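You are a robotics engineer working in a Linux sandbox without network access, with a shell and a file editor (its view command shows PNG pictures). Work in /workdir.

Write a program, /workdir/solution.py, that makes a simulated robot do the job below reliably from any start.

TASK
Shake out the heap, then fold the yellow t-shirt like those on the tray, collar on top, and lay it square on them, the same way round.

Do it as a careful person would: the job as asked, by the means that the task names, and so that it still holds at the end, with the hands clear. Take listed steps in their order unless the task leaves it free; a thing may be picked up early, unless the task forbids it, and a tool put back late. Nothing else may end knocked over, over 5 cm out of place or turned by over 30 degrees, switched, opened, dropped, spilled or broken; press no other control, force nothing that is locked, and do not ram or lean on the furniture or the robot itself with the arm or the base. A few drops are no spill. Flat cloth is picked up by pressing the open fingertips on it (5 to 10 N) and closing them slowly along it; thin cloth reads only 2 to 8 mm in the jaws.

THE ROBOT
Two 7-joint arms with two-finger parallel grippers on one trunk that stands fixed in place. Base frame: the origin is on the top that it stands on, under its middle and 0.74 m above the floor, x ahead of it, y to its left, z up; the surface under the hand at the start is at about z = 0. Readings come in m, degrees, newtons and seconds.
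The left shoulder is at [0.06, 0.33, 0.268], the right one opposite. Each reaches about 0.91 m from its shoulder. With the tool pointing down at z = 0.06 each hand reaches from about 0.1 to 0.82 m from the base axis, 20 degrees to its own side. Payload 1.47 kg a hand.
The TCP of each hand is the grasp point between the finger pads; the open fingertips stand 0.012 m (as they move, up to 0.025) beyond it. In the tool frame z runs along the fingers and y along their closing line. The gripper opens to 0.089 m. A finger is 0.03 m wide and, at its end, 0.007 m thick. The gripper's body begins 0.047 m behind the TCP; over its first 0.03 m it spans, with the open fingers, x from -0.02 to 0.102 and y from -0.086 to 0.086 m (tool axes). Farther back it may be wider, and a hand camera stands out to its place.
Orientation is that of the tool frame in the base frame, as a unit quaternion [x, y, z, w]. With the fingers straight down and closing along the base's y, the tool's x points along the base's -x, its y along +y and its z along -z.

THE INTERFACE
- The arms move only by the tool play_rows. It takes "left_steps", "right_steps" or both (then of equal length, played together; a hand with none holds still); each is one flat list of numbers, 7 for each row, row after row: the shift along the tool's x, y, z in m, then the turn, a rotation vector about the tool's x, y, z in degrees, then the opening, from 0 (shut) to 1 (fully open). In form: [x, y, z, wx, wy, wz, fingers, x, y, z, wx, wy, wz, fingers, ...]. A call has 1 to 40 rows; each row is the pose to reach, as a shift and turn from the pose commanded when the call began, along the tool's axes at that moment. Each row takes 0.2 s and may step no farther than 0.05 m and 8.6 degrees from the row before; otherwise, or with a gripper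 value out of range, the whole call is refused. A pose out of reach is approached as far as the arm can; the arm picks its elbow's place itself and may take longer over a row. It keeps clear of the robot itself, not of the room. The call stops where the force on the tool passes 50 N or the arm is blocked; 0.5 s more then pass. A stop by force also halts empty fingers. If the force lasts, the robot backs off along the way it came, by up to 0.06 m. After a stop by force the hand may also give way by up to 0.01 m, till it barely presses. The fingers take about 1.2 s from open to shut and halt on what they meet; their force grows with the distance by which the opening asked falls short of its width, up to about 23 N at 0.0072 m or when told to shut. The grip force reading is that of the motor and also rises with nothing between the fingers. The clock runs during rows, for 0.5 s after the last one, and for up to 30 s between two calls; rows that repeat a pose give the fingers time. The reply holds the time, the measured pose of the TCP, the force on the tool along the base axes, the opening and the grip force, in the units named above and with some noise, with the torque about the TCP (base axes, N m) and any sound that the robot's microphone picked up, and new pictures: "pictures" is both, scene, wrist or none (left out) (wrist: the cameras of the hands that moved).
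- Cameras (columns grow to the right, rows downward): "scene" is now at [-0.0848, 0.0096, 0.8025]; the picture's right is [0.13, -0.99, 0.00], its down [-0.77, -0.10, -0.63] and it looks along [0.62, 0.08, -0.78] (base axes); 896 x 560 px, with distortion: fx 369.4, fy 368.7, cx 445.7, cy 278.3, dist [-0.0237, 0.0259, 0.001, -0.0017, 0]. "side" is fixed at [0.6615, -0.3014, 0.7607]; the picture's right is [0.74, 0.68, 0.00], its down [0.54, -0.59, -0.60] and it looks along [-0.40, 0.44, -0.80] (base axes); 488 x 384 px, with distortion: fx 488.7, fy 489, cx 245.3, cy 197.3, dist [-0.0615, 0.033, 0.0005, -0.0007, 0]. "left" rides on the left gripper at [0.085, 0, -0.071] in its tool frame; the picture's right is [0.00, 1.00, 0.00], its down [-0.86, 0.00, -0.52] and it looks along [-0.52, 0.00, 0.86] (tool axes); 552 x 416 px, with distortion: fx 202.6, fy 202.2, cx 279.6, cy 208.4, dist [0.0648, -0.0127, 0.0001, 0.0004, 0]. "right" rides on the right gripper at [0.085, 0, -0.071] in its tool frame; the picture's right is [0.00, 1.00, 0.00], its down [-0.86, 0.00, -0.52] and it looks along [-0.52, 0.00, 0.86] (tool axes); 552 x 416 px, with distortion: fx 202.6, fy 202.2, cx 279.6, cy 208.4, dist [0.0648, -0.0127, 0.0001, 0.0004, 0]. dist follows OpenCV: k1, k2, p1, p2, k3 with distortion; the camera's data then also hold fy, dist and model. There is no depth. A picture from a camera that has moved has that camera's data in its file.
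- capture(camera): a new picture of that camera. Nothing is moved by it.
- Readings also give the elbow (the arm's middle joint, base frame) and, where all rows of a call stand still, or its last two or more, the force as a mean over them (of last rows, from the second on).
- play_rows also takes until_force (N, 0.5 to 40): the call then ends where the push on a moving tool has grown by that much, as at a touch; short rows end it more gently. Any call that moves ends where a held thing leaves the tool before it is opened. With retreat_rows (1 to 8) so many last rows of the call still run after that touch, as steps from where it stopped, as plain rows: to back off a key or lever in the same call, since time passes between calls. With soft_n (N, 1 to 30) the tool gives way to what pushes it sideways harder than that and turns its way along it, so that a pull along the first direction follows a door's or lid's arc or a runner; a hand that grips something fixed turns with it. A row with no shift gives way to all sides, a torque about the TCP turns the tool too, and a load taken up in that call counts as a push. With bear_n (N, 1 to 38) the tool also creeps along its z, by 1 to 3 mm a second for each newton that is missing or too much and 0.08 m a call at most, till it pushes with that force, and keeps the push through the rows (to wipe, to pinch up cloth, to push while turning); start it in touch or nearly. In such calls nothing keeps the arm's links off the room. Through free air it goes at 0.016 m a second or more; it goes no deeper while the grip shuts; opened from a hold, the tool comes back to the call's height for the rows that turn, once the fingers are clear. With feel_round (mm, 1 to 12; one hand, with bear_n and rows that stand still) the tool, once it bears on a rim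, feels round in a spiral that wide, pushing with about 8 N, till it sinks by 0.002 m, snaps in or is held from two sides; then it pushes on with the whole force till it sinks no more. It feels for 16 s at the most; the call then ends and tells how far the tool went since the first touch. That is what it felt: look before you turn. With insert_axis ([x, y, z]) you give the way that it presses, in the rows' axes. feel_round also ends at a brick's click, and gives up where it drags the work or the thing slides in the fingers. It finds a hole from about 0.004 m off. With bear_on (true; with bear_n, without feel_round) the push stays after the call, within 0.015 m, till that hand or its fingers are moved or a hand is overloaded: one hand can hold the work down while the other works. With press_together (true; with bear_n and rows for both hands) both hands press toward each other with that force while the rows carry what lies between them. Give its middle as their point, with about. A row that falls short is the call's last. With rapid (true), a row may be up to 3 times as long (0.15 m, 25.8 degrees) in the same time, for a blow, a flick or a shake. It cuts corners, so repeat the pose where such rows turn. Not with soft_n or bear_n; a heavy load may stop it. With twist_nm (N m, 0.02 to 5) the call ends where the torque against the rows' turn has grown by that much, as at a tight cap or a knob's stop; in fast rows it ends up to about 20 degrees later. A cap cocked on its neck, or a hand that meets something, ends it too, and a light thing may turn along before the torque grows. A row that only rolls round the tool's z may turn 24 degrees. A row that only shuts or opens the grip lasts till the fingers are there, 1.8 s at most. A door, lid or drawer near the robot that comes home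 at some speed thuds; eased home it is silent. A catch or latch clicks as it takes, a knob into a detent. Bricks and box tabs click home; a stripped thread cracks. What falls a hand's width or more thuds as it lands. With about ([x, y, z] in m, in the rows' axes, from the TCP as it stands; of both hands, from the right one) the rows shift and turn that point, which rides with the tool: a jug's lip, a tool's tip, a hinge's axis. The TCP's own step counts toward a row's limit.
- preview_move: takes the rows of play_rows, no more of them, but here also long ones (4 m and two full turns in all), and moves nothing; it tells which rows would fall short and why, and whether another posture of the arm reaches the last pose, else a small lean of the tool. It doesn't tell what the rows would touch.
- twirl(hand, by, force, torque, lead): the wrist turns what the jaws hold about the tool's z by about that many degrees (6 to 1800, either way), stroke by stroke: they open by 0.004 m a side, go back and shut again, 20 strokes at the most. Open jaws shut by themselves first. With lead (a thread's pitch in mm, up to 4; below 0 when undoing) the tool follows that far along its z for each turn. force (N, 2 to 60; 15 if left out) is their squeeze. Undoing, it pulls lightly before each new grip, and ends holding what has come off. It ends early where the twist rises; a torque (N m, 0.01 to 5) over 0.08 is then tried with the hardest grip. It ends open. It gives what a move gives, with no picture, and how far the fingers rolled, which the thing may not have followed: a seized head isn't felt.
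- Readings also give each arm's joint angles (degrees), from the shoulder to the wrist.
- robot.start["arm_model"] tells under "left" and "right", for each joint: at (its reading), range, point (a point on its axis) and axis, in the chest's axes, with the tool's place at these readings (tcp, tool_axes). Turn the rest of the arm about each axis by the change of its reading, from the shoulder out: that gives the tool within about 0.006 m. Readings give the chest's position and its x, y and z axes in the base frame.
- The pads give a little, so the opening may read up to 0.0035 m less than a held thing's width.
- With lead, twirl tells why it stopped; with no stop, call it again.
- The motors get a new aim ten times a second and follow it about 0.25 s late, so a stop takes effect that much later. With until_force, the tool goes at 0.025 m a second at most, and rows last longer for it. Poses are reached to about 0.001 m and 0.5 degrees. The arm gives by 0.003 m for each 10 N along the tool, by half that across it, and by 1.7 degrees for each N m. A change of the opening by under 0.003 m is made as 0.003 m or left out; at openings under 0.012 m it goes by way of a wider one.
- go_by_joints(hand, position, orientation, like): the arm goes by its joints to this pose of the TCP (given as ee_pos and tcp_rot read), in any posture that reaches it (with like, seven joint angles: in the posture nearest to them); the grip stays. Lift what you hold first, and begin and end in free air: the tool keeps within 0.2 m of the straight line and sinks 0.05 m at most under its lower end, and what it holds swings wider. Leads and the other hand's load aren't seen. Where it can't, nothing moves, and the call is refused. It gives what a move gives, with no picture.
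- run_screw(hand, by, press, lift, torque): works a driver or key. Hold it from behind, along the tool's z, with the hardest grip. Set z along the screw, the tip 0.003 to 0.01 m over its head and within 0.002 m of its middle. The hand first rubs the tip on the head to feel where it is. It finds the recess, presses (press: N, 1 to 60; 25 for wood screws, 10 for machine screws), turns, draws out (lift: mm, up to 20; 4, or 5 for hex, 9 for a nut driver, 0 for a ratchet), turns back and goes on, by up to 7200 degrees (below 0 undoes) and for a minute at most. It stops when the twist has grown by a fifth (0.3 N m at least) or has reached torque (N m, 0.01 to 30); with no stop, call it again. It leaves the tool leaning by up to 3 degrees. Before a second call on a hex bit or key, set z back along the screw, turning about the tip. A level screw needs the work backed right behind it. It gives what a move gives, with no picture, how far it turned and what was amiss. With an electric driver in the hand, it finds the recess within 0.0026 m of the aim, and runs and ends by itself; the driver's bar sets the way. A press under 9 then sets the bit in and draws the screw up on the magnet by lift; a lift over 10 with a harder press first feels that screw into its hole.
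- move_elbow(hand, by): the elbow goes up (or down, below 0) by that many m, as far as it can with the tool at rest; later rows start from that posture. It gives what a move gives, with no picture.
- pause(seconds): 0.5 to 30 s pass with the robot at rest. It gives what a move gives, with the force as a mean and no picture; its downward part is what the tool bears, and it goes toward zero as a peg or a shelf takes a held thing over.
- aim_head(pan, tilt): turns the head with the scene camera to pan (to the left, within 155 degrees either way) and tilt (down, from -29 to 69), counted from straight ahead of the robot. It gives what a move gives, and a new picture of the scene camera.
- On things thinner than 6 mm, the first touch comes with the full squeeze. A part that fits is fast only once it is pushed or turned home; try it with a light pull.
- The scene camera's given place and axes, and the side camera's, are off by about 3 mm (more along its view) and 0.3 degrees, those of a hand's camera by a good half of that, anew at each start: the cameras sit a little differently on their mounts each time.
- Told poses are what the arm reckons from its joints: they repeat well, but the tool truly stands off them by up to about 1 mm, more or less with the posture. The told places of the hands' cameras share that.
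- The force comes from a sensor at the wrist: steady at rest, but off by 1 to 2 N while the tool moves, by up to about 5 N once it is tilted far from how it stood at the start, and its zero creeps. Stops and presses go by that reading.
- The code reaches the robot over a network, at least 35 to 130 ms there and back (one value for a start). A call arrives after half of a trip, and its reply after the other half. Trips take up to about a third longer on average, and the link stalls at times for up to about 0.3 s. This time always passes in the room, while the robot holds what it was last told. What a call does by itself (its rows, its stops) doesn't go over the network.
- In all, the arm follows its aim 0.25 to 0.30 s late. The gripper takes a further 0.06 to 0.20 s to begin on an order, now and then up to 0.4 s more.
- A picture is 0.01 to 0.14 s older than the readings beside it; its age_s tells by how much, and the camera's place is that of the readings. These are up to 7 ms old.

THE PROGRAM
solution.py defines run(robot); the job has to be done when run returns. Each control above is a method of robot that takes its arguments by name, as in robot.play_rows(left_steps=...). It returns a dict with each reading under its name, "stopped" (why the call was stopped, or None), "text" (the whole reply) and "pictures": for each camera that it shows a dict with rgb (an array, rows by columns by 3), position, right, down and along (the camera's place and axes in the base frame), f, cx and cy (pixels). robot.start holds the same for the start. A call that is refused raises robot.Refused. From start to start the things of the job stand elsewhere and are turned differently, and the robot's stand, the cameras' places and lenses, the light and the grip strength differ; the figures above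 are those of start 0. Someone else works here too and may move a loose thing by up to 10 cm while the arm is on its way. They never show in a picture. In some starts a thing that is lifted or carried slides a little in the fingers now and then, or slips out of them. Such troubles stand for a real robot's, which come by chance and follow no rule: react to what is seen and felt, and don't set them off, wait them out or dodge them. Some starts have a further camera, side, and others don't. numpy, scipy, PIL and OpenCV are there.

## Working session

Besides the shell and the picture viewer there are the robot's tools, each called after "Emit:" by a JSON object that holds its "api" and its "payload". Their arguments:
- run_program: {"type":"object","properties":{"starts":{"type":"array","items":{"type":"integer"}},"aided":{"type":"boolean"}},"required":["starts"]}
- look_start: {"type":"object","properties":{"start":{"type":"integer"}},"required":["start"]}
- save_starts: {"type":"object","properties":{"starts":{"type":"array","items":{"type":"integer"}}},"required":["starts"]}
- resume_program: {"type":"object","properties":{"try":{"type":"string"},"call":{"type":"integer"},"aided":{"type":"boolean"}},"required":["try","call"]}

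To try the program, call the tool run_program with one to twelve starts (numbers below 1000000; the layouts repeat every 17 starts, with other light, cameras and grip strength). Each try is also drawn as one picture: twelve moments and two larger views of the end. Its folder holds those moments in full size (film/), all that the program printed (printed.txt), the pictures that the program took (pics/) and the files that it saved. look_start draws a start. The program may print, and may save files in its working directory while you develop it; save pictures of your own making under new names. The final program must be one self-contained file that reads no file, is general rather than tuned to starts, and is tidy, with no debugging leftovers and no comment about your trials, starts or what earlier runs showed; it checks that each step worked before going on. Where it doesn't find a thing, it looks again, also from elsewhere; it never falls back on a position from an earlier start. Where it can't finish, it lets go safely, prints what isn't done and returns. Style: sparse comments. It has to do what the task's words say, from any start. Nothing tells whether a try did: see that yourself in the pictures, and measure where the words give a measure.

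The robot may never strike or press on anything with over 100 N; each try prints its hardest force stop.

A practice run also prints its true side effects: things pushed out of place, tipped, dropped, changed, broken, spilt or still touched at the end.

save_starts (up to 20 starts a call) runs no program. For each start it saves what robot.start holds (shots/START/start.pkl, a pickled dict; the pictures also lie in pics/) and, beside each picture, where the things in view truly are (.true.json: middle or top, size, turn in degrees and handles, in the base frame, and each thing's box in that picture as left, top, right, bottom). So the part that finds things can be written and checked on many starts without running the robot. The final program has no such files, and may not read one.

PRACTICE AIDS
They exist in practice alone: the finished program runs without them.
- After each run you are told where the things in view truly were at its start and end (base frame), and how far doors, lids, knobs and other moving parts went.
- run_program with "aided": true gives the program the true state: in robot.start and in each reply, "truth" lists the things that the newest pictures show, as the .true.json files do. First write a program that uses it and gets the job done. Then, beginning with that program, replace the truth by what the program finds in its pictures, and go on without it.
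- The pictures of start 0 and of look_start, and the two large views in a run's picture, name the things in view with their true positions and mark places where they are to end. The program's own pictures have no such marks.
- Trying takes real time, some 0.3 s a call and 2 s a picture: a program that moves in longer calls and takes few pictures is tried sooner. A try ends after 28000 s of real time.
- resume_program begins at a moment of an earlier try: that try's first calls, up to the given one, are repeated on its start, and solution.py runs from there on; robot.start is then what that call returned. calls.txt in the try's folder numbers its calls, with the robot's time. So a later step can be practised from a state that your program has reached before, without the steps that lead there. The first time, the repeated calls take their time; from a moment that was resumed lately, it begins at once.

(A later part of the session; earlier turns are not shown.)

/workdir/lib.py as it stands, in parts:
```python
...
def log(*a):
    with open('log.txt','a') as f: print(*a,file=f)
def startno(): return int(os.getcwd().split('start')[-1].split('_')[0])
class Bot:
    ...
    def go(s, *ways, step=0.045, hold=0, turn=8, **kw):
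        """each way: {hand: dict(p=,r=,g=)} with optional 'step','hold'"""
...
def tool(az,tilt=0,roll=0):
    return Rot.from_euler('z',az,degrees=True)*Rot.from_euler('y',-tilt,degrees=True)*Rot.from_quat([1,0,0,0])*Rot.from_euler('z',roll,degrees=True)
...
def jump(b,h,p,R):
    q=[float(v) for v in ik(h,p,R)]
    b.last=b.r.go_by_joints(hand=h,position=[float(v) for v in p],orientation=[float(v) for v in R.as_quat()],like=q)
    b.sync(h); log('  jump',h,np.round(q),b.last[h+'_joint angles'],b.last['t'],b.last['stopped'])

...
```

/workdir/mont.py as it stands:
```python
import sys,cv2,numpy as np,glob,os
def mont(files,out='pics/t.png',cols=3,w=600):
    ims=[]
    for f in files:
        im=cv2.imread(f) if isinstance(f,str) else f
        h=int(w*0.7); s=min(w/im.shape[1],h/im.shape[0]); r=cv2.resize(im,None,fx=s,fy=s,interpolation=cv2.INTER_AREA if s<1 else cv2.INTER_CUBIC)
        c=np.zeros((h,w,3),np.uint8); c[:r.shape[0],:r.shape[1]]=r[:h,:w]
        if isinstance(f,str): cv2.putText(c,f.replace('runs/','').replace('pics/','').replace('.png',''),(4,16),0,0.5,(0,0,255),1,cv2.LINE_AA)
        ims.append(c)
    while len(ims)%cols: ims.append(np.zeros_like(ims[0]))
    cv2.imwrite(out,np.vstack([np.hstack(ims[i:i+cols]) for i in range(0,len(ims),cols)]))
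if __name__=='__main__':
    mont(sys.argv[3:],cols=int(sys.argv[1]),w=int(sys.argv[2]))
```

View /workdir/pics/t.png

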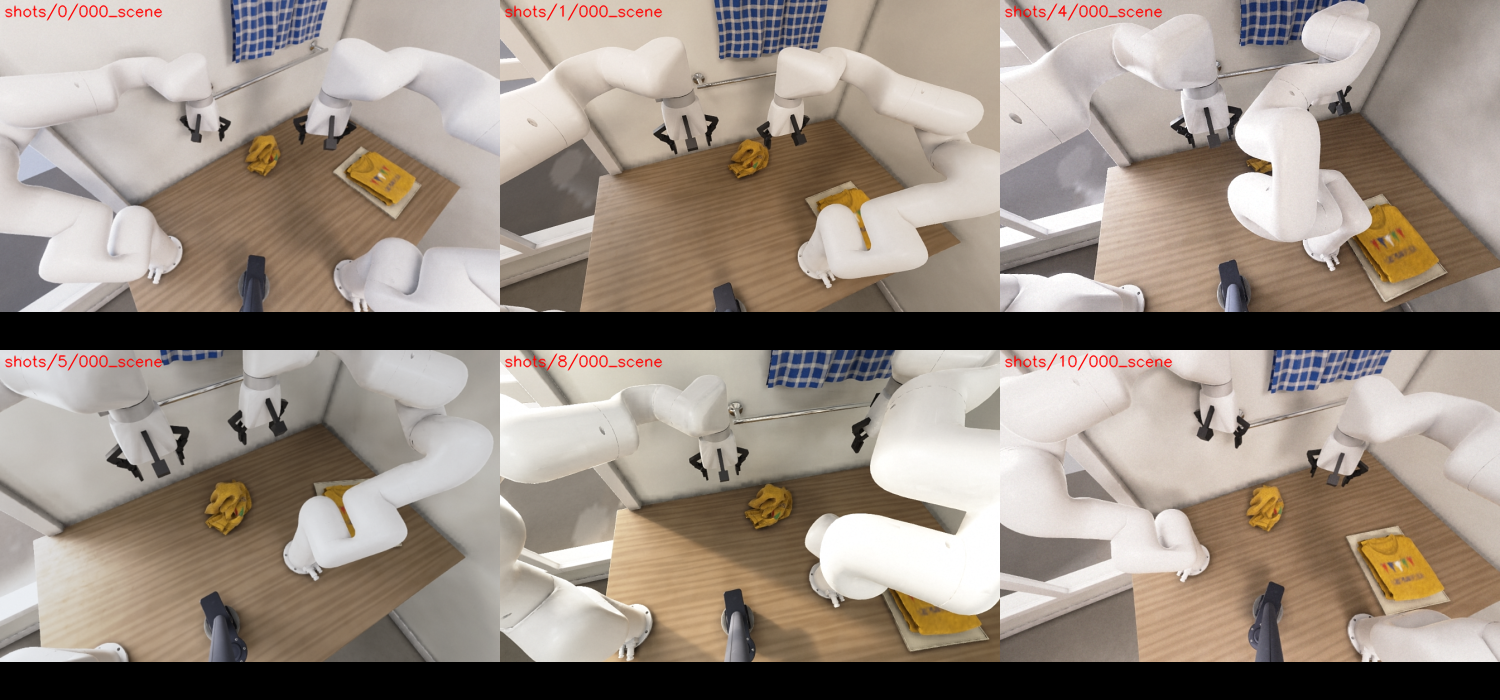

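```bash
cd /workdir && cat runs/018_start0/solution.py; ls runs/018_start0/pics runs/018_start1/pics; cat runs/018_start0/log.txt | head -40; python3 - <<'E'
import json,glob
for L in range(17):
    for s in range(L,77,17):
        for f in glob.glob(f'shots/{s}/pics/*.true.json'):
            for t in json.load(open(f))['things']:
                if t['name']!='yellow t-shirt' and s==L: print(s,f[-18:],t)
E
```

```text
import sys; sys.path.insert(0,'/workdir')
from lib import *
def tray(b,rep):
    for t in rep.get('truth') or []:
        if 'tray' in t['name'] or 'folded' in t['name']: log('   ',t['name'],t['centre'],t.get('size'),t.get('yaw'))
    return [t for t in rep.get('truth') or [] if 'tray' in t['name']]
def run(robot):
    b=Bot(robot); h='right'; k=startno()
    jump(b,h,[0.35,-0.15,0.3],rad(h,[0.35,-0.15]))
    robot.aim_head(pan=-45,tilt=60)
    if k%17 in (1,):
        p=[0.17,-0.6,0.25]; jump(b,h,p,tool(-40))
        t=tray(b,robot.capture(camera='right'))[0]
    else: t=tray(b,robot.capture(camera='scene'))[0]
    c=np.array(t['centre'][:2]); a=t['yaw']+90; e=np.array([np.cos(np.radians(a)),np.sin(np.radians(a))]); n=np.array([-e[1],e[0]])
    if k%17==1:
        p=c-e*0.19-n*0.0; d=e; R=tool(a+180)
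    else:
        p=c-n*0.165; d=n; R=tool(a-90)
    g=[1,0.6][k//17%2]
    b.go({h:dict(p=[*p,0.2],r=R,g=g)},{h:dict(p=[*p,0.04])},pictures='wrist')
    b.move(h,[*p,0.0],until_force=3); z=b.pos[h][2]+0.003
    b.move(h,[*p,z])
    for s in (0.04,0.06,0.12,0.2):
        b.go({h:dict(p=[*(p+d*s),z])},step=0.015,pictures='both'); tray(b,b.last)
    b.go({h:dict(p=[*(p+d*0.17),z])},{h:dict(p=[*(p+d*0.17),0.25])},pictures='both'); tray(b,b.last)
runs/018_start0/pics:
000_left.json
000_left.png
000_right.json
000_right.png
000_scene.json
000_scene.png
000_side.json
000_side.png
002_scene.json
002_scene.png
003_scene.json
003_scene.png

runs/018_start1/pics:
000_left.json
000_left.png
000_right.json
000_right.png
000_scene.json
000_scene.png
000_side.json
000_side.png
002_scene.json
002_scene.png
004_right.json
004_right.png
005_right.json
005_right.png
009_right.json
009_right.png
009_scene.json
009_scene.png
010_right.json
010_right.png
010_scene.json
010_scene.png
011_right.json
011_right.png
011_scene.json
011_scene.png
012_right.json
012_right.png
012_scene.json
012_scene.png
013_right.json
013_right.png
013_scene.json
013_scene.png
  jump right [ 32. -27.   0. 131.   0.  76.   0.] [29.9, -26.8, 1.6, 130.6, 0.7, 76.3, -0.6] 3.5 None
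1 000_side.true.json {'name': 'folded yellow t-shirt', 'centre': [0.137, -0.548, 0.039], 'size': [0.215, 0.244, 0.021], 'yaw': -87.0, 'tilt': 0, 'foot_top_z': [0.029, 0.049], 'box': [-7, 330, 62, 397]}
1 000_side.true.json {'name': 'folded yellow t-shirt', 'centre': [0.147, -0.541, 0.018], 'size': [0.215, 0.244, 0.021], 'yaw': -89.0, 'tilt': 0, 'foot_top_z': [0.006, 0.03], 'box': [42, 354, 71, 397]}
1 00_scene.true.json {'name': 'folded yellow t-shirt', 'centre': [0.137, -0.548, 0.039], 'size': [0.215, 0.244, 0.021], 'yaw': -87.0, 'tilt': 0, 'foot_top_z': [0.029, 0.049], 'box': [571, 337, 665, 446]}
1 00_scene.true.json {'name': 'folded yellow t-shirt', 'centre': [0.147, -0.541, 0.018], 'size': [0.215, 0.244, 0.021], 'yaw': -89.0, 'tilt': 0, 'foot_top_z': [0.006, 0.03], 'box': [566, 343, 615, 381]}
1 00_right.true.json {'name': 'folded yellow t-shirt', 'centre': [0.137, -0.548, 0.039], 'size': [0.215, 0.244, 0.021], 'yaw': -87.0, 'tilt': 0, 'foot_top_z': [0.029, 0.049], 'box': [-5, -6, 177, 74]}
1 00_right.true.json {'name': 'folded yellow t-shirt', 'centre': [0.147, -0.541, 0.018], 'size': [0.215, 0.244, 0.021], 'yaw': -89.0, 'tilt': 0, 'foot_top_z': [0.006, 0.03], 'box': [60, -5, 187, 78]}
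1 000_left.true.json {'name': 'folded yellow t-shirt', 'centre': [0.137, -0.548, 0.039], 'size': [0.215, 0.244, 0.021], 'yaw': -87.0, 'tilt': 0, 'foot_top_z': [0.029, 0.049]}
1 000_left.true.json {'name': 'folded yellow t-shirt', 'centre': [0.147, -0.541, 0.018], 'size': [0.215, 0.244, 0.021], 'yaw': -89.0, 'tilt': 0, 'foot_top_z': [0.006, 0.03], 'box': [-5, 6, 5, 40]}
2 000_side.true.json {'name': 'folded yellow t-shirt', 'centre': [0.352, -0.426, 0.039], 'size': [0.215, 0.244, 0.021], 'yaw': -57.0, 'tilt': 0, 'foot_top_z': [0.029, 0.049], 'box': [-8, 311, 79, 397]}
2 000_side.true.json {'name': 'folded yellow t-shirt', 'centre': [0.36, -0.421, 0.018], 'size': [0.215, 0.244, 0.021], 'yaw': -60.0, 'tilt': 0, 'foot_top_z': [0.006, 0.03], 'box': [49, 346, 88, 397]}
2 000_side.true.json {'name': 'tea towel', 'centre': [0.695, -0.011, 0.635], 'corners': [[0.541, 0.127, 0.675], [0.826, -0.162, 0.6], [0.857, -0.151, 0.663], [0.561, 0.144, 0.475]], 'top_z': 0.798, 'own_corners': [[0.85, -0.156, 0.483], [0.561, 0.144, 0.475], [0.543, 0.128, 0.481], [0.822, -0.162, 0.47]], 'lies_open': 0.06, 'box': [452, -2, 497, 69]}
2 00_scene.true.json {'name': 'folded yellow t-shirt', 'centre': [0.352, -0.426, 0.039], 'size': [0.215, 0.244, 0.021], 'yaw': -57.0, 'tilt': 0, 'foot_top_z': [0.029, 0.049], 'box': [549, 263, 695, 380]}
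2 00_scene.true.json {'name': 'folded yellow t-shirt', 'centre': [0.36, -0.421, 0.018], 'size': [0.215, 0.244, 0.021], 'yaw': -60.0, 'tilt': 0, 'foot_top_z': [0.006, 0.03], 'box': [543, 274, 637, 384]}
2 00_scene.true.json {'name': 'tea towel', 'centre': [0.695, -0.011, 0.635], 'corners': [[0.541, 0.127, 0.675], [0.826, -0.162, 0.6], [0.857, -0.151, 0.663], [0.561, 0.144, 0.475]], 'top_z': 0.798, 'own_corners': [[0.85, -0.156, 0.483], [0.561, 0.144, 0.475], [0.543, 0.128, 0.481], [0.822, -0.162, 0.47]], 'lies_open': 0.06, 'box': [263, -4, 453, 74]}
2 00_right.true.json {'name': 'folded yellow t-shirt', 'centre': [0.352, -0.426, 0.039], 'size': [0.215, 0.244, 0.021], 'yaw': -57.0, 'tilt': 0, 'foot_top_z': [0.029, 0.049], 'box': [-5, 9, 189, 198]}
2 00_right.true.json {'name': 'folded yellow t-shirt', 'centre': [0.36, -0.421, 0.018], 'size': [0.215, 0.244, 0.021], 'yaw': -60.0, 'tilt': 0, 'foot_top_z': [0.006, 0.03], 'box': [70, 17, 198, 190]}
2 00_right.true.json {'name': 'tea towel', 'centre': [0.695, -0.011, 0.635], 'corners': [[0.541, 0.127, 0.675], [0.826, -0.162, 0.6], [0.857, -0.151, 0.663], [0.561, 0.144, 0.475]], 'top_z': 0.798, 'own_corners': [[0.85, -0.156, 0.483], [0.561, 0.144, 0.475], [0.543, 0.128, 0.481], [0.822, -0.162, 0.47]], 'lies_open': 0.06}
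2 000_left.true.json {'name': 'folded yellow t-shirt', 'centre': [0.352, -0.426, 0.039], 'size': [0.215, 0.244, 0.021], 'yaw': -57.0, 'tilt': 0, 'foot_top_z': [0.029, 0.049], 'box': [-3, 138, 24, 188]}
2 000_left.true.json {'name': 'folded yellow t-shirt', 'centre': [0.36, -0.421, 0.018], 'size': [0.215, 0.244, 0.021], 'yaw': -60.0, 'tilt': 0, 'foot_top_z': [0.006, 0.03], 'box': [-3, 126, 42, 199]}
2 000_left.true.json {'name': 'tea towel', 'centre': [0.695, -0.011, 0.635], 'corners': [[0.541, 0.127, 0.675], [0.826, -0.162, 0.6], [0.857, -0.151, 0.663], [0.561, 0.144, 0.475]], 'top_z': 0.798, 'own_corners': [[0.85, -0.156, 0.483], [0.561, 0.144, 0.475], [0.543, 0.128, 0.481], [0.822, -0.162, 0.47]], 'lies_open': 0.06}
3 000_side.true.json {'name': 'folded yellow t-shirt', 'centre': [0.378, -0.43, 0.039], 'size': [0.215, 0.244, 0.021], 'yaw': -51.0, 'tilt': 0, 'foot_top_z': [0.029, 0.049], 'box': [-7, 360, 65, 397]}
3 000_side.true.json {'name': 'folded yellow t-shirt', 'centre': [0.386, -0.426, 0.018], 'size': [0.215, 0.244, 0.021], 'yaw': -54.0, 'tilt': 0, 'foot_top_z': [0.006, 0.03], 'box': [51, 383, 64, 393]}
3 000_side.true.json {'name': 'cream parts tray', 'centre': [0.381, -0.425, 0.006], 'size': [0.245, 0.3, 0.011], 'yaw': -52.0, 'tilt': 0, 'foot_top_z': [0.0, 0.011], 'box': [-7, 354, 111, 398]}
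3 00_scene.true.json {'name': 'folded yellow t-shirt', 'centre': [0.378, -0.43, 0.039], 'size': [0.215, 0.244, 0.021], 'yaw': -51.0, 'tilt': 0, 'foot_top_z': [0.029, 0.049], 'box': [572, 282, 692, 378]}
3 00_scene.true.json {'name': 'folded yellow t-shirt', 'centre': [0.386, -0.426, 0.018], 'size': [0.215, 0.244, 0.021], 'yaw': -54.0, 'tilt': 0, 'foot_top_z': [0.006, 0.03], 'box': [567, 290, 642, 380]}
3 00_scene.true.json {'name': 'cream parts tray', 'centre': [0.381, -0.425, 0.006], 'size': [0.245, 0.3, 0.011], 'yaw': -52.0, 'tilt': 0, 'foot_top_z': [0.0, 0.011], 'box': [549, 272, 704, 405]}
3 00_right.true.json {'name': 'folded yellow t-shirt', 'centre': [0.378, -0.43, 0.039], 'size': [0.215, 0.244, 0.021], 'yaw': -51.0, 'tilt': 0, 'foot_top_z': [0.029, 0.049], 'box': [3, 41, 203, 219]}
3 00_right.true.json {'name': 'folded yellow t-shirt', 'centre': [0.386, -0.426, 0.018], 'size': [0.215, 0.244, 0.021], 'yaw': -54.0, 'tilt': 0, 'foot_top_z': [0.006, 0.03], 'box': [79, 47, 210, 207]}
3 00_right.true.json {'name': 'cream parts tray', 'centre': [0.381, -0.425, 0.006], 'size': [0.245, 0.3, 0.011], 'yaw': -52.0, 'tilt': 0, 'foot_top_z': [0.0, 0.011], 'box': [-5, -5, 235, 233]}
3 000_left.true.json {'name': 'folded yellow t-shirt', 'centre': [0.378, -0.43, 0.039], 'size': [0.215, 0.244, 0.021], 'yaw': -51.0, 'tilt': 0, 'foot_top_z': [0.029, 0.049]}
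3 000_left.true.json {'name': 'folded yellow t-shirt', 'centre': [0.386, -0.426, 0.018], 'size': [0.215, 0.244, 0.021], 'yaw': -54.0, 'tilt': 0, 'foot_top_z': [0.006, 0.03]}
3 000_left.true.json {'name': 'cream parts tray', 'centre': [0.381, -0.425, 0.006], 'size': [0.245, 0.3, 0.011], 'yaw': -52.0, 'tilt': 0, 'foot_top_z': [0.0, 0.011], 'box': [-3, 144, 4, 157]}
4 000_side.true.json {'name': 'tea towel', 'centre': [0.584, -0.399, 0.635], 'corners': [[0.573, -0.193, 0.675], [0.57, -0.598, 0.6], [0.599, -0.612, 0.663], [0.599, -0.195, 0.475]], 'top_z': 0.798, 'own_corners': [[0.59, -0.611, 0.483], [0.599, -0.195, 0.475], [0.574, -0.193, 0.481], [0.567, -0.595, 0.47]], 'lies_open': 0.06, 'box': [19, -3, 113, 39]}
4 00_scene.true.json {'name': 'tea towel', 'centre': [0.584, -0.399, 0.635], 'corners': [[0.573, -0.193, 0.675], [0.57, -0.598, 0.6], [0.599, -0.612, 0.663], [0.599, -0.195, 0.475]], 'top_z': 0.798, 'own_corners': [[0.59, -0.611, 0.483], [0.599, -0.195, 0.475], [0.574, -0.193, 0.481], [0.567, -0.595, 0.47]], 'lies_open': 0.06, 'box': [428, -4, 657, 83]}
4 00_right.true.json {'name': 'tea towel', 'centre': [0.584, -0.399, 0.635], 'corners': [[0.573, -0.193, 0.675], [0.57, -0.598, 0.6], [0.599, -0.612, 0.663], [0.599, -0.195, 0.475]], 'top_z': 0.798, 'own_corners': [[0.59, -0.611, 0.483], [0.599, -0.195, 0.475], [0.574, -0.193, 0.481], [0.567, -0.595, 0.47]], 'lies_open': 0.06}
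4 000_left.true.json {'name': 'tea towel', 'centre': [0.584, -0.399, 0.635], 'corners': [[0.573, -0.193, 0.675], [0.57, -0.598, 0.6], [0.599, -0.612, 0.663], [0.599, -0.195, 0.475]], 'top_z': 0.798, 'own_corners': [[0.59, -0.611, 0.483], [0.599, -0.195, 0.475], [0.574, -0.193, 0.481], [0.567, -0.595, 0.47]], 'lies_open': 0.06}
5 000_side.true.json {'name': 'tea towel', 'centre': [0.534, -0.349, 0.635], 'corners': [[0.523, -0.143, 0.675], [0.52, -0.548, 0.6], [0.549, -0.562, 0.663], [0.549, -0.145, 0.475]], 'top_z': 0.798, 'own_corners': [[0.54, -0.561, 0.483], [0.549, -0.145, 0.475], [0.524, -0.143, 0.481], [0.517, -0.545, 0.47]], 'lies_open': 0.06, 'box': [335, -3, 497, 24]}
5 00_scene.true.json {'name': 'tea towel', 'centre': [0.534, -0.349, 0.635], 'corners': [[0.523, -0.143, 0.675], [0.52, -0.548, 0.6], [0.549, -0.562, 0.663], [0.549, -0.145, 0.475]], 'top_z': 0.798, 'own_corners': [[0.54, -0.561, 0.483], [0.549, -0.145, 0.475], [0.524, -0.143, 0.481], [0.517, -0.545, 0.47]], 'lies_open': 0.06, 'box': [286, -4, 426, 28]}
5 00_right.true.json {'name': 'tea towel', 'centre': [0.534, -0.349, 0.635], 'corners': [[0.523, -0.143, 0.675], [0.52, -0.548, 0.6], [0.549, -0.562, 0.663], [0.549, -0.145, 0.475]], 'top_z': 0.798, 'own_corners': [[0.54, -0.561, 0.483], [0.549, -0.145, 0.475], [0.524, -0.143, 0.481], [0.517, -0.545, 0.47]], 'lies_open': 0.06}
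5 000_left.true.json {'name': 'tea towel', 'centre': [0.534, -0.349, 0.635], 'corners': [[0.523, -0.143, 0.675], [0.52, -0.548, 0.6], [0.549, -0.562, 0.663], [0.549, -0.145, 0.475]], 'top_z': 0.798, 'own_corners': [[0.54, -0.561, 0.483], [0.549, -0.145, 0.475], [0.524, -0.143, 0.481], [0.517, -0.545, 0.47]], 'lies_open': 0.06}
6 000_side.true.json {'name': 'folded yellow t-shirt', 'centre': [0.346, -0.415, 0.039], 'size': [0.215, 0.244, 0.021], 'yaw': -55.0, 'tilt': 0, 'foot_top_z': [0.029, 0.049], 'box': [-7, 358, 113, 398]}
6 000_side.true.json {'name': 'folded yellow t-shirt', 'centre': [0.356, -0.411, 0.018], 'size': [0.215, 0.244, 0.021], 'yaw': -58.0, 'tilt': 0, 'foot_top_z': [0.006, 0.03], 'box': [100, 377, 123, 398]}
6 000_side.true.json {'name': 'cream parts tray', 'centre': [0.349, -0.41, 0.006], 'size': [0.245, 0.3, 0.011], 'yaw': -56.0, 'tilt': 0, 'foot_top_z': [0.0, 0.011], 'box': [-7, 352, 156, 398]}
6 000_side.true.json {'name': 'tea towel', 'centre': [0.695, -0.011, 0.635], 'corners': [[0.541, 0.127, 0.675], [0.826, -0.162, 0.6], [0.857, -0.151, 0.663], [0.561, 0.144, 0.475]], 'top_z': 0.798, 'own_corners': [[0.85, -0.156, 0.483], [0.561, 0.144, 0.475], [0.543, 0.128, 0.481], [0.822, -0.162, 0.47]], 'lies_open': 0.06, 'box': [465, -2, 497, 31]}
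6 00_scene.true.json {'name': 'folded yellow t-shirt', 'centre': [0.346, -0.415, 0.039], 'size': [0.215, 0.244, 0.021], 'yaw': -55.0, 'tilt': 0, 'foot_top_z': [0.029, 0.049], 'box': [546, 273, 698, 395]}
6 00_scene.true.json {'name': 'folded yellow t-shirt', 'centre': [0.356, -0.411, 0.018], 'size': [0.215, 0.244, 0.021], 'yaw': -58.0, 'tilt': 0, 'foot_top_z': [0.006, 0.03], 'box': [540, 285, 641, 400]}
6 00_scene.true.json {'name': 'cream parts tray', 'centre': [0.349, -0.41, 0.006], 'size': [0.245, 0.3, 0.011], 'yaw': -56.0, 'tilt': 0, 'foot_top_z': [0.0, 0.011], 'box': [517, 261, 714, 431]}
6 00_scene.true.json {'name': 'tea towel', 'centre': [0.695, -0.011, 0.635], 'corners': [[0.541, 0.127, 0.675], [0.826, -0.162, 0.6], [0.857, -0.151, 0.663], [0.561, 0.144, 0.475]], 'top_z': 0.798, 'own_corners': [[0.85, -0.156, 0.483], [0.561, 0.144, 0.475], [0.543, 0.128, 0.481], [0.822, -0.162, 0.47]], 'lies_open': 0.06, 'box': [253, -4, 454, 78]}
6 00_right.true.json {'name': 'folded yellow t-shirt', 'centre': [0.346, -0.415, 0.039], 'size': [0.215, 0.244, 0.021], 'yaw': -55.0, 'tilt': 0, 'foot_top_z': [0.029, 0.049], 'box': [47, 26, 224, 195]}
6 00_right.true.json {'name': 'folded yellow t-shirt', 'centre': [0.356, -0.411, 0.018], 'size': [0.215, 0.244, 0.021], 'yaw': -58.0, 'tilt': 0, 'foot_top_z': [0.006, 0.03], 'box': [126, 34, 230, 187]}
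6 00_right.true.json {'name': 'cream parts tray', 'centre': [0.349, -0.41, 0.006], 'size': [0.245, 0.3, 0.011], 'yaw': -56.0, 'tilt': 0, 'foot_top_z': [0.0, 0.011], 'box': [36, -6, 251, 210]}
6 00_right.true.json {'name': 'tea towel', 'centre': [0.695, -0.011, 0.635], 'corners': [[0.541, 0.127, 0.675], [0.826, -0.162, 0.6], [0.857, -0.151, 0.663], [0.561, 0.144, 0.475]], 'top_z': 0.798, 'own_corners': [[0.85, -0.156, 0.483], [0.561, 0.144, 0.475], [0.543, 0.128, 0.481], [0.822, -0.162, 0.47]], 'lies_open': 0.06}
6 000_left.true.json {'name': 'folded yellow t-shirt', 'centre': [0.346, -0.415, 0.039], 'size': [0.215, 0.244, 0.021], 'yaw': -55.0, 'tilt': 0, 'foot_top_z': [0.029, 0.049]}
6 000_left.true.json {'name': 'folded yellow t-shirt', 'centre': [0.356, -0.411, 0.018], 'size': [0.215, 0.244, 0.021], 'yaw': -58.0, 'tilt': 0, 'foot_top_z': [0.006, 0.03]}
6 000_left.true.json {'name': 'cream parts tray', 'centre': [0.349, -0.41, 0.006], 'size': [0.245, 0.3, 0.011], 'yaw': -56.0, 'tilt': 0, 'foot_top_z': [0.0, 0.011]}
6 000_left.true.json {'name': 'tea towel', 'centre': [0.695, -0.011, 0.635], 'corners': [[0.541, 0.127, 0.675], [0.826, -0.162, 0.6], [0.857, -0.151, 0.663], [0.561, 0.144, 0.475]], 'top_z': 0.798, 'own_corners': [[0.85, -0.156, 0.483], [0.561, 0.144, 0.475], [0.543, 0.128, 0.481], [0.822, -0.162, 0.47]], 'lies_open': 0.06}
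7 000_side.true.json {'name': 'tea towel', 'centre': [0.695, -0.011, 0.635], 'corners': [[0.541, 0.127, 0.675], [0.826, -0.162, 0.6], [0.857, -0.151, 0.663], [0.561, 0.144, 0.475]], 'top_z': 0.798, 'own_corners': [[0.85, -0.156, 0.483], [0.561, 0.144, 0.475], [0.543, 0.128, 0.481], [0.822, -0.162, 0.47]], 'lies_open': 0.06, 'box': [462, -2, 496, 3]}
7 00_scene.true.json {'name': 'tea towel', 'centre': [0.695, -0.011, 0.635], 'corners': [[0.541, 0.127, 0.675], [0.826, -0.162, 0.6], [0.857, -0.151, 0.663], [0.561, 0.144, 0.475]], 'top_z': 0.798, 'own_corners': [[0.85, -0.156, 0.483], [0.561, 0.144, 0.475], [0.543, 0.128, 0.481], [0.822, -0.162, 0.47]], 'lies_open': 0.06, 'box': [345, -4, 535, 101]}
7 00_right.true.json {'name': 'tea towel', 'centre': [0.695, -0.011, 0.635], 'corners': [[0.541, 0.127, 0.675], [0.826, -0.162, 0.6], [0.857, -0.151, 0.663], [0.561, 0.144, 0.475]], 'top_z': 0.798, 'own_corners': [[0.85, -0.156, 0.483], [0.561, 0.144, 0.475], [0.543, 0.128, 0.481], [0.822, -0.162, 0.47]], 'lies_open': 0.06}
7 000_left.true.json {'name': 'tea towel', 'centre': [0.695, -0.011, 0.635], 'corners': [[0.541, 0.127, 0.675], [0.826, -0.162, 0.6], [0.857, -0.151, 0.663], [0.561, 0.144, 0.475]], 'top_z': 0.798, 'own_corners': [[0.85, -0.156, 0.483], [0.561, 0.144, 0.475], [0.543, 0.128, 0.481], [0.822, -0.162, 0.47]], 'lies_open': 0.06}
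8 000_side.true.json {'name': 'tea towel', 'centre': [0.484, -0.399, 0.635], 'corners': [[0.473, -0.193, 0.675], [0.47, -0.598, 0.6], [0.499, -0.612, 0.663], [0.499, -0.195, 0.475]], 'top_z': 0.798, 'own_corners': [[0.49, -0.611, 0.483], [0.499, -0.195, 0.475], [0.474, -0.193, 0.481], [0.467, -0.595, 0.47]], 'lies_open': 0.06, 'box': [493, 82, 498, 98]}
8 00_scene.true.json {'name': 'tea towel', 'centre': [0.484, -0.399, 0.635], 'corners': [[0.473, -0.193, 0.675], [0.47, -0.598, 0.6], [0.499, -0.612, 0.663], [0.499, -0.195, 0.475]], 'top_z': 0.798, 'own_corners': [[0.49, -0.611, 0.483], [0.499, -0.195, 0.475], [0.474, -0.193, 0.481], [0.467, -0.595, 0.47]], 'lies_open': 0.06, 'box': [476, -5, 711, 68]}
8 00_right.true.json {'name': 'tea towel', 'centre': [0.484, -0.399, 0.635], 'corners': [[0.473, -0.193, 0.675], [0.47, -0.598, 0.6], [0.499, -0.612, 0.663], [0.499, -0.195, 0.475]], 'top_z': 0.798, 'own_corners': [[0.49, -0.611, 0.483], [0.499, -0.195, 0.475], [0.474, -0.193, 0.481], [0.467, -0.595, 0.47]], 'lies_open': 0.06}
8 000_left.true.json {'name': 'tea towel', 'centre': [0.484, -0.399, 0.635], 'corners': [[0.473, -0.193, 0.675], [0.47, -0.598, 0.6], [0.499, -0.612, 0.663], [0.499, -0.195, 0.475]], 'top_z': 0.798, 'own_corners': [[0.49, -0.611, 0.483], [0.499, -0.195, 0.475], [0.474, -0.193, 0.481], [0.467, -0.595, 0.47]], 'lies_open': 0.06}
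9 000_side.true.json {'name': 'tea towel', 'centre': [0.695, -0.011, 0.635], 'corners': [[0.541, 0.127, 0.675], [0.826, -0.162, 0.6], [0.857, -0.151, 0.663], [0.561, 0.144, 0.475]], 'top_z': 0.798, 'own_corners': [[0.85, -0.156, 0.483], [0.561, 0.144, 0.475], [0.543, 0.128, 0.481], [0.822, -0.162, 0.47]], 'lies_open': 0.06, 'box': [275, -3, 336, 12]}
9 00_scene.true.json {'name': 'tea towel', 'centre': [0.695, -0.011, 0.635], 'corners': [[0.541, 0.127, 0.675], [0.826, -0.162, 0.6], [0.857, -0.151, 0.663], [0.561, 0.144, 0.475]], 'top_z': 0.798, 'own_corners': [[0.85, -0.156, 0.483], [0.561, 0.144, 0.475], [0.543, 0.128, 0.481], [0.822, -0.162, 0.47]], 'lies_open': 0.06, 'box': [282, -5, 470, 107]}
9 00_right.true.json {'name': 'tea towel', 'centre': [0.695, -0.011, 0.635], 'corners': [[0.541, 0.127, 0.675], [0.826, -0.162, 0.6], [0.857, -0.151, 0.663], [0.561, 0.144, 0.475]], 'top_z': 0.798, 'own_corners': [[0.85, -0.156, 0.483], [0.561, 0.144, 0.475], [0.543, 0.128, 0.481], [0.822, -0.162, 0.47]], 'lies_open': 0.06}
9 000_left.true.json {'name': 'tea towel', 'centre': [0.695, -0.011, 0.635], 'corners': [[0.541, 0.127, 0.675], [0.826, -0.162, 0.6], [0.857, -0.151, 0.663], [0.561, 0.144, 0.475]], 'top_z': 0.798, 'own_corners': [[0.85, -0.156, 0.483], [0.561, 0.144, 0.475], [0.543, 0.128, 0.481], [0.822, -0.162, 0.47]], 'lies_open': 0.06}
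10 000_side.true.json {'name': 'tea towel', 'centre': [0.625, 0.06, 0.635], 'corners': [[0.471, 0.198, 0.675], [0.755, -0.091, 0.6], [0.786, -0.081, 0.663], [0.49, 0.215, 0.475]], 'top_z': 0.798, 'own_corners': [[0.779, -0.086, 0.483], [0.49, 0.215, 0.475], [0.472, 0.199, 0.481], [0.751, -0.091, 0.47]], 'lies_open': 0.06, 'box': [410, -2, 497, 51]}
10 00_scene.true.json {'name': 'tea towel', 'centre': [0.625, 0.06, 0.635], 'corners': [[0.471, 0.198, 0.675], [0.755, -0.091, 0.6], [0.786, -0.081, 0.663], [0.49, 0.215, 0.475]], 'top_z': 0.798, 'own_corners': [[0.779, -0.086, 0.483], [0.49, 0.215, 0.475], [0.472, 0.199, 0.481], [0.751, -0.091, 0.47]], 'lies_open': 0.06, 'box': [479, -6, 706, 78]}
10 00_right.true.json {'name': 'tea towel', 'centre': [0.625, 0.06, 0.635], 'corners': [[0.471, 0.198, 0.675], [0.755, -0.091, 0.6], [0.786, -0.081, 0.663], [0.49, 0.215, 0.475]], 'top_z': 0.798, 'own_corners': [[0.779, -0.086, 0.483], [0.49, 0.215, 0.475], [0.472, 0.199, 0.481], [0.751, -0.091, 0.47]], 'lies_open': 0.06}
10 000_left.true.json {'name': 'tea towel', 'centre': [0.625, 0.06, 0.635], 'corners': [[0.471, 0.198, 0.675], [0.755, -0.091, 0.6], [0.786, -0.081, 0.663], [0.49, 0.215, 0.475]], 'top_z': 0.798, 'own_corners': [[0.779, -0.086, 0.483], [0.49, 0.215, 0.475], [0.472, 0.199, 0.481], [0.751, -0.091, 0.47]], 'lies_open': 0.06}
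13 000_side.true.json {'name': 'folded yellow t-shirt', 'centre': [0.385, -0.527, 0.039], 'size': [0.215, 0.244, 0.021], 'yaw': -43.0, 'tilt': 0, 'foot_top_z': [0.029, 0.049]}
13 000_side.true.json {'name': 'folded yellow t-shirt', 'centre': [0.388, -0.517, 0.018], 'size': [0.215, 0.244, 0.021], 'yaw': -45.0, 'tilt': 0, 'foot_top_z': [0.006, 0.03]}
13 000_side.true.json {'name': 'cream parts tray', 'centre': [0.387, -0.521, 0.006], 'size': [0.245, 0.3, 0.011], 'yaw': -44.0, 'tilt': 0, 'foot_top_z': [0.0, 0.011]}
13 00_scene.true.json {'name': 'folded yellow t-shirt', 'centre': [0.385, -0.527, 0.039], 'size': [0.215, 0.244, 0.021], 'yaw': -43.0, 'tilt': 0, 'foot_top_z': [0.029, 0.049], 'box': [638, 262, 782, 377]}
13 00_scene.true.json {'name': 'folded yellow t-shirt', 'centre': [0.388, -0.517, 0.018], 'size': [0.215, 0.244, 0.021], 'yaw': -45.0, 'tilt': 0, 'foot_top_z': [0.006, 0.03], 'box': [631, 274, 735, 381]}
13 00_scene.true.json {'name': 'cream parts tray', 'centre': [0.387, -0.521, 0.006], 'size': [0.245, 0.3, 0.011], 'yaw': -44.0, 'tilt': 0, 'foot_top_z': [0.0, 0.011], 'box': [608, 250, 794, 399]}
13 00_right.true.json {'name': 'folded yellow t-shirt', 'centre': [0.385, -0.527, 0.039], 'size': [0.215, 0.244, 0.021], 'yaw': -43.0, 'tilt': 0, 'foot_top_z': [0.029, 0.049], 'box': [-5, 16, 152, 208]}
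13 00_right.true.json {'name': 'folded yellow t-shirt', 'centre': [0.388, -0.517, 0.018], 'size': [0.215, 0.244, 0.021], 'yaw': -45.0, 'tilt': 0, 'foot_top_z': [0.006, 0.03], 'box': [-5, -3, 166, 202]}
13 00_right.true.json {'name': 'cream parts tray', 'centre': [0.387, -0.521, 0.006], 'size': [0.245, 0.3, 0.011], 'yaw': -44.0, 'tilt': 0, 'foot_top_z': [0.0, 0.011], 'box': [-5, -6, 198, 225]}
13 000_left.true.json {'name': 'folded yellow t-shirt', 'centre': [0.385, -0.527, 0.039], 'size': [0.215, 0.244, 0.021], 'yaw': -43.0, 'tilt': 0, 'foot_top_z': [0.029, 0.049], 'box': [-3, 149, 2, 169]}
13 000_left.true.json {'name': 'folded yellow t-shirt', 'centre': [0.388, -0.517, 0.018], 'size': [0.215, 0.244, 0.021], 'yaw': -45.0, 'tilt': 0, 'foot_top_z': [0.006, 0.03], 'box': [-3, 133, 20, 197]}
13 000_left.true.json {'name': 'cream parts tray', 'centre': [0.387, -0.521, 0.006], 'size': [0.245, 0.3, 0.011], 'yaw': -44.0, 'tilt': 0, 'foot_top_z': [0.0, 0.011], 'box': [-3, 120, 48, 222]}
14 000_side.true.json {'name': 'folded yellow t-shirt', 'centre': [0.431, -0.542, 0.039], 'size': [0.215, 0.244, 0.021], 'yaw': -29.0, 'tilt': 0, 'foot_top_z': [0.029, 0.049]}
14 000_side.true.json {'name': 'folded yellow t-shirt', 'centre': [0.429, -0.526, 0.018], 'size': [0.215, 0.244, 0.021], 'yaw': -31.0, 'tilt': 0, 'foot_top_z': [0.006, 0.03]}
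14 00_scene.true.json {'name': 'folded yellow t-shirt', 'centre': [0.431, -0.542, 0.039], 'size': [0.215, 0.244, 0.021], 'yaw': -29.0, 'tilt': 0, 'foot_top_z': [0.029, 0.049], 'box': [630, 291, 745, 386]}
14 00_scene.true.json {'name': 'folded yellow t-shirt', 'centre': [0.429, -0.526, 0.018], 'size': [0.215, 0.244, 0.021], 'yaw': -31.0, 'tilt': 0, 'foot_top_z': [0.006, 0.03], 'box': [623, 297, 723, 391]}
14 00_right.true.json {'name': 'folded yellow t-shirt', 'centre': [0.431, -0.542, 0.039], 'size': [0.215, 0.244, 0.021], 'yaw': -29.0, 'tilt': 0, 'foot_top_z': [0.029, 0.049], 'box': [-4, 65, 138, 223]}
14 00_right.true.json {'name': 'folded yellow t-shirt', 'centre': [0.429, -0.526, 0.018], 'size': [0.215, 0.244, 0.021], 'yaw': -31.0, 'tilt': 0, 'foot_top_z': [0.006, 0.03], 'box': [-4, 53, 153, 216]}
14 000_left.true.json {'name': 'folded yellow t-shirt', 'centre': [0.431, -0.542, 0.039], 'size': [0.215, 0.244, 0.021], 'yaw': -29.0, 'tilt': 0, 'foot_top_z': [0.029, 0.049]}
14 000_left.true.json {'name': 'folded yellow t-shirt', 'centre': [0.429, -0.526, 0.018], 'size': [0.215, 0.244, 0.021], 'yaw': -31.0, 'tilt': 0, 'foot_top_z': [0.006, 0.03]}
15 000_side.true.json {'name': 'tea towel', 'centre': [0.695, -0.011, 0.635], 'corners': [[0.541, 0.127, 0.675], [0.826, -0.162, 0.6], [0.857, -0.151, 0.663], [0.561, 0.144, 0.475]], 'top_z': 0.798, 'own_corners': [[0.85, -0.156, 0.483], [0.561, 0.144, 0.475], [0.543, 0.128, 0.481], [0.822, -0.162, 0.47]], 'lies_open': 0.06, 'box': [418, -2, 497, 81]}
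15 00_scene.true.json {'name': 'tea towel', 'centre': [0.695, -0.011, 0.635], 'corners': [[0.541, 0.127, 0.675], [0.826, -0.162, 0.6], [0.857, -0.151, 0.663], [0.561, 0.144, 0.475]], 'top_z': 0.798, 'own_corners': [[0.85, -0.156, 0.483], [0.561, 0.144, 0.475], [0.543, 0.128, 0.481], [0.822, -0.162, 0.47]], 'lies_open': 0.06, 'box': [342, -4, 525, 114]}
15 00_right.true.json {'name': 'tea towel', 'centre': [0.695, -0.011, 0.635], 'corners': [[0.541, 0.127, 0.675], [0.826, -0.162, 0.6], [0.857, -0.151, 0.663], [0.561, 0.144, 0.475]], 'top_z': 0.798, 'own_corners': [[0.85, -0.156, 0.483], [0.561, 0.144, 0.475], [0.543, 0.128, 0.481], [0.822, -0.162, 0.47]], 'lies_open': 0.06}
15 000_left.true.json {'name': 'tea towel', 'centre': [0.695, -0.011, 0.635], 'corners': [[0.541, 0.127, 0.675], [0.826, -0.162, 0.6], [0.857, -0.151, 0.663], [0.561, 0.144, 0.475]], 'top_z': 0.798, 'own_corners': [[0.85, -0.156, 0.483], [0.561, 0.144, 0.475], [0.543, 0.128, 0.481], [0.822, -0.162, 0.47]], 'lies_open': 0.06}
16 000_side.true.json {'name': 'tea towel', 'centre': [0.484, -0.399, 0.635], 'corners': [[0.473, -0.193, 0.675], [0.47, -0.598, 0.6], [0.499, -0.612, 0.663], [0.499, -0.195, 0.475]], 'top_z': 0.798, 'own_corners': [[0.49, -0.611, 0.483], [0.499, -0.195, 0.475], [0.474, -0.193, 0.481], [0.467, -0.595, 0.47]], 'lies_open': 0.06, 'box': [297, -3, 498, 157]}
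16 00_scene.true.json {'name': 'tea towel', 'centre': [0.484, -0.399, 0.635], 'corners': [[0.473, -0.193, 0.675], [0.47, -0.598, 0.6], [0.499, -0.612, 0.663], [0.499, -0.195, 0.475]], 'top_z': 0.798, 'own_corners': [[0.49, -0.611, 0.483], [0.499, -0.195, 0.475], [0.474, -0.193, 0.481], [0.467, -0.595, 0.47]], 'lies_open': 0.06, 'box': [436, -5, 682, 68]}
16 00_right.true.json {'name': 'tea towel', 'centre': [0.484, -0.399, 0.635], 'corners': [[0.473, -0.193, 0.675], [0.47, -0.598, 0.6], [0.499, -0.612, 0.663], [0.499, -0.195, 0.475]], 'top_z': 0.798, 'own_corners': [[0.49, -0.611, 0.483], [0.499, -0.195, 0.475], [0.474, -0.193, 0.481], [0.467, -0.595, 0.47]], 'lies_open': 0.06}
16 000_left.true.json {'name': 'tea towel', 'centre': [0.484, -0.399, 0.635], 'corners': [[0.473, -0.193, 0.675], [0.47, -0.598, 0.6], [0.499, -0.612, 0.663], [0.499, -0.195, 0.475]], 'top_z': 0.798, 'own_corners': [[0.49, -0.611, 0.483], [0.499, -0.195, 0.475], [0.474, -0.193, 0.481], [0.467, -0.595, 0.47]], 'lies_open': 0.06}
```

```bash
cd /workdir && python3 mont.py 2 740 runs/018_start1/pics/{004_right,005_right,009_right,013_right}.png
```

```text
(no output)
```

View /workdir/pics/t.png

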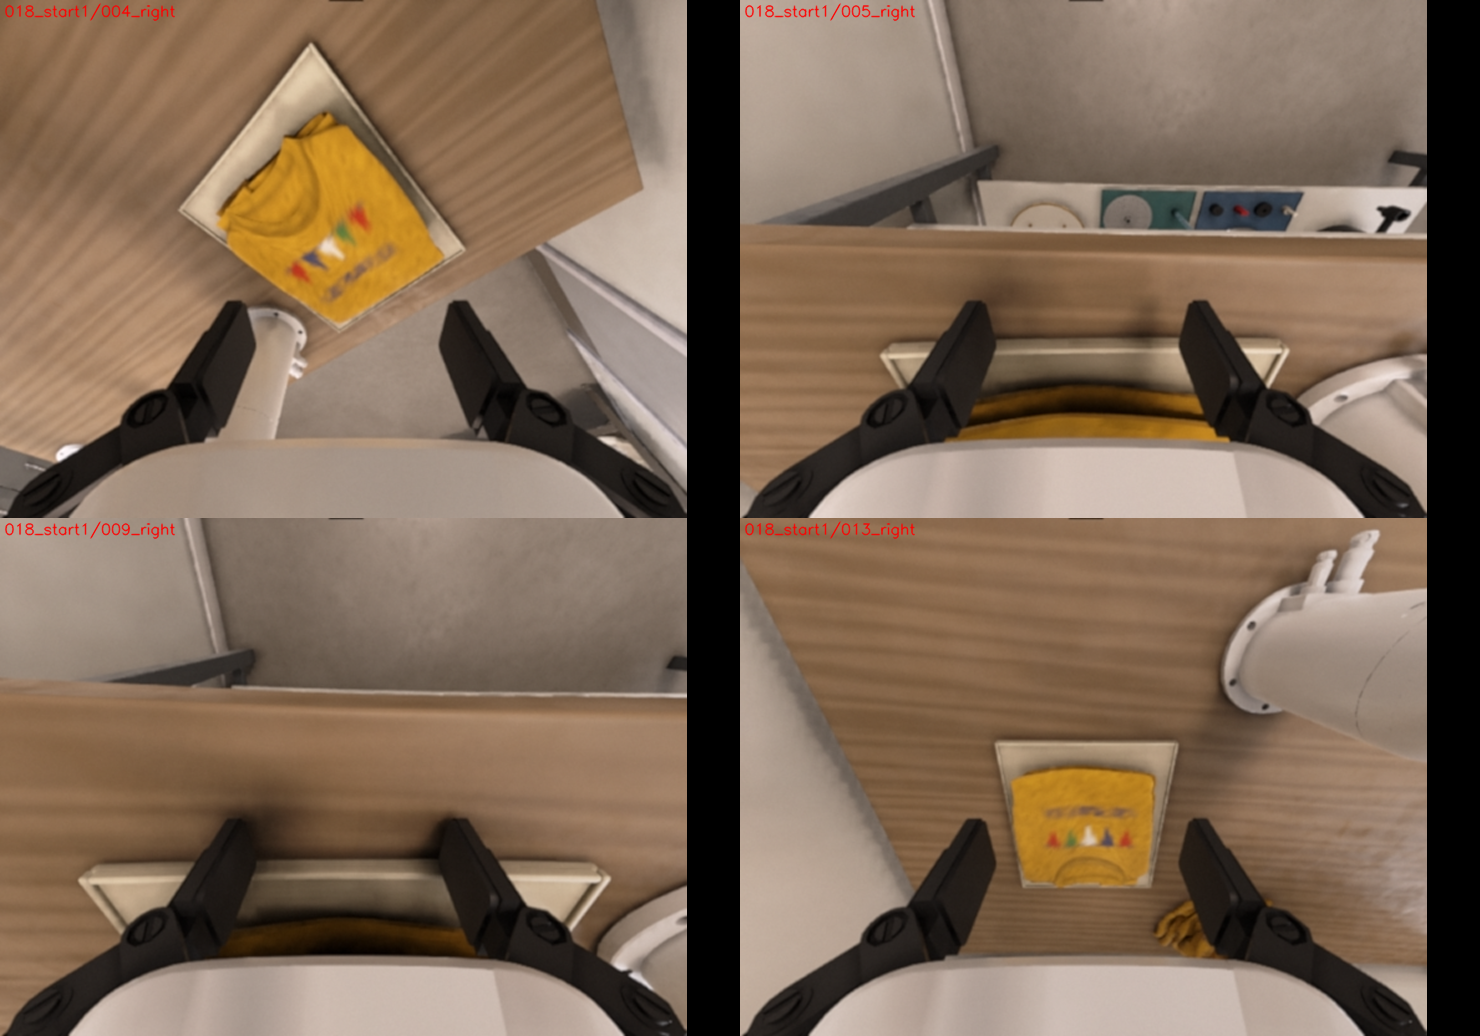

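```bash
cd /workdir && cat > solution.py <<'E'
import sys; sys.path.insert(0,'/workdir')
from lib import *
def tray(b,rep):
    for t in rep.get('truth') or []:
        if 'tray' in t['name'] or 'folded' in t['name']: log('   ',t['name'],t['centre'],t.get('yaw'))
    return [t for t in rep.get('truth') or [] if 'tray' in t['name']]
def run(robot):
    b=Bot(robot); h='right'; k=startno()
    p=[0.17,-0.6,0.25]; jump(b,h,p,tool(-40))
    t=tray(b,robot.capture(camera='right'))[0]
    c=np.array(t['centre'][:2]); a=t['yaw']+90
    var=k//17%4
    end=[1,-1,1,-1][var]; lean=[20,20,10,0][var]
    def pose(c,a,z,out=0):
        e=np.array([np.cos(np.radians(a)),np.sin(np.radians(a))])
        R=Rot.from_euler('z',a,degrees=True)*Rot.from_euler('y',end*lean,degrees=True)*tool(-90)
        tip=np.r_[c+end*e*(0.147+out),z]
        return dict(p=tip-0.024*R.as_matrix()[:,2],r=R)
    b.go({h:{**pose(c,a,0.2),'g':0.25}},{h:pose(c,a,0.02)},pictures='both')
    b.go({h:pose(c,a,-0.005)},until_force=3,pictures='wrist')
    z=(b.pos[h]+0.024*b.rot[h].as_matrix()[:,2])[2]; log('touch',z); z+=0.0005
    b.go({h:pose(c,a,z)},{h:dict(g=0),'n':3},pictures='both')
    def step(c,a):
        b.go({h:pose(c,a,z)},step=0.015,turn=3,pictures='wrist'); log('want',c,a,'torque',b.last['right_ft_torque'],b.last['right_gripper_force']); tray(b,b.last)
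    c0,a0=c.copy(),a
    c=c+[0.08,0]; step(c,a)
    c=c+[0,-0.06]; step(c,a)
    a+=20; step(c,a)
    c=c+[0.1,0.1]; a+=30; step(c,a)
    c=c+[0.0,0.2]; a+=35; step(c,a)
    b.go({h:dict(g=0.25)}); b.go({h:pose(c,a,0.2)},{h:dict(p=[*(c+[0.03,0]),0.28],r=tool(0),g=1)},pictures='both'); tray(b,b.last)
E
```

```text
(no output)
```

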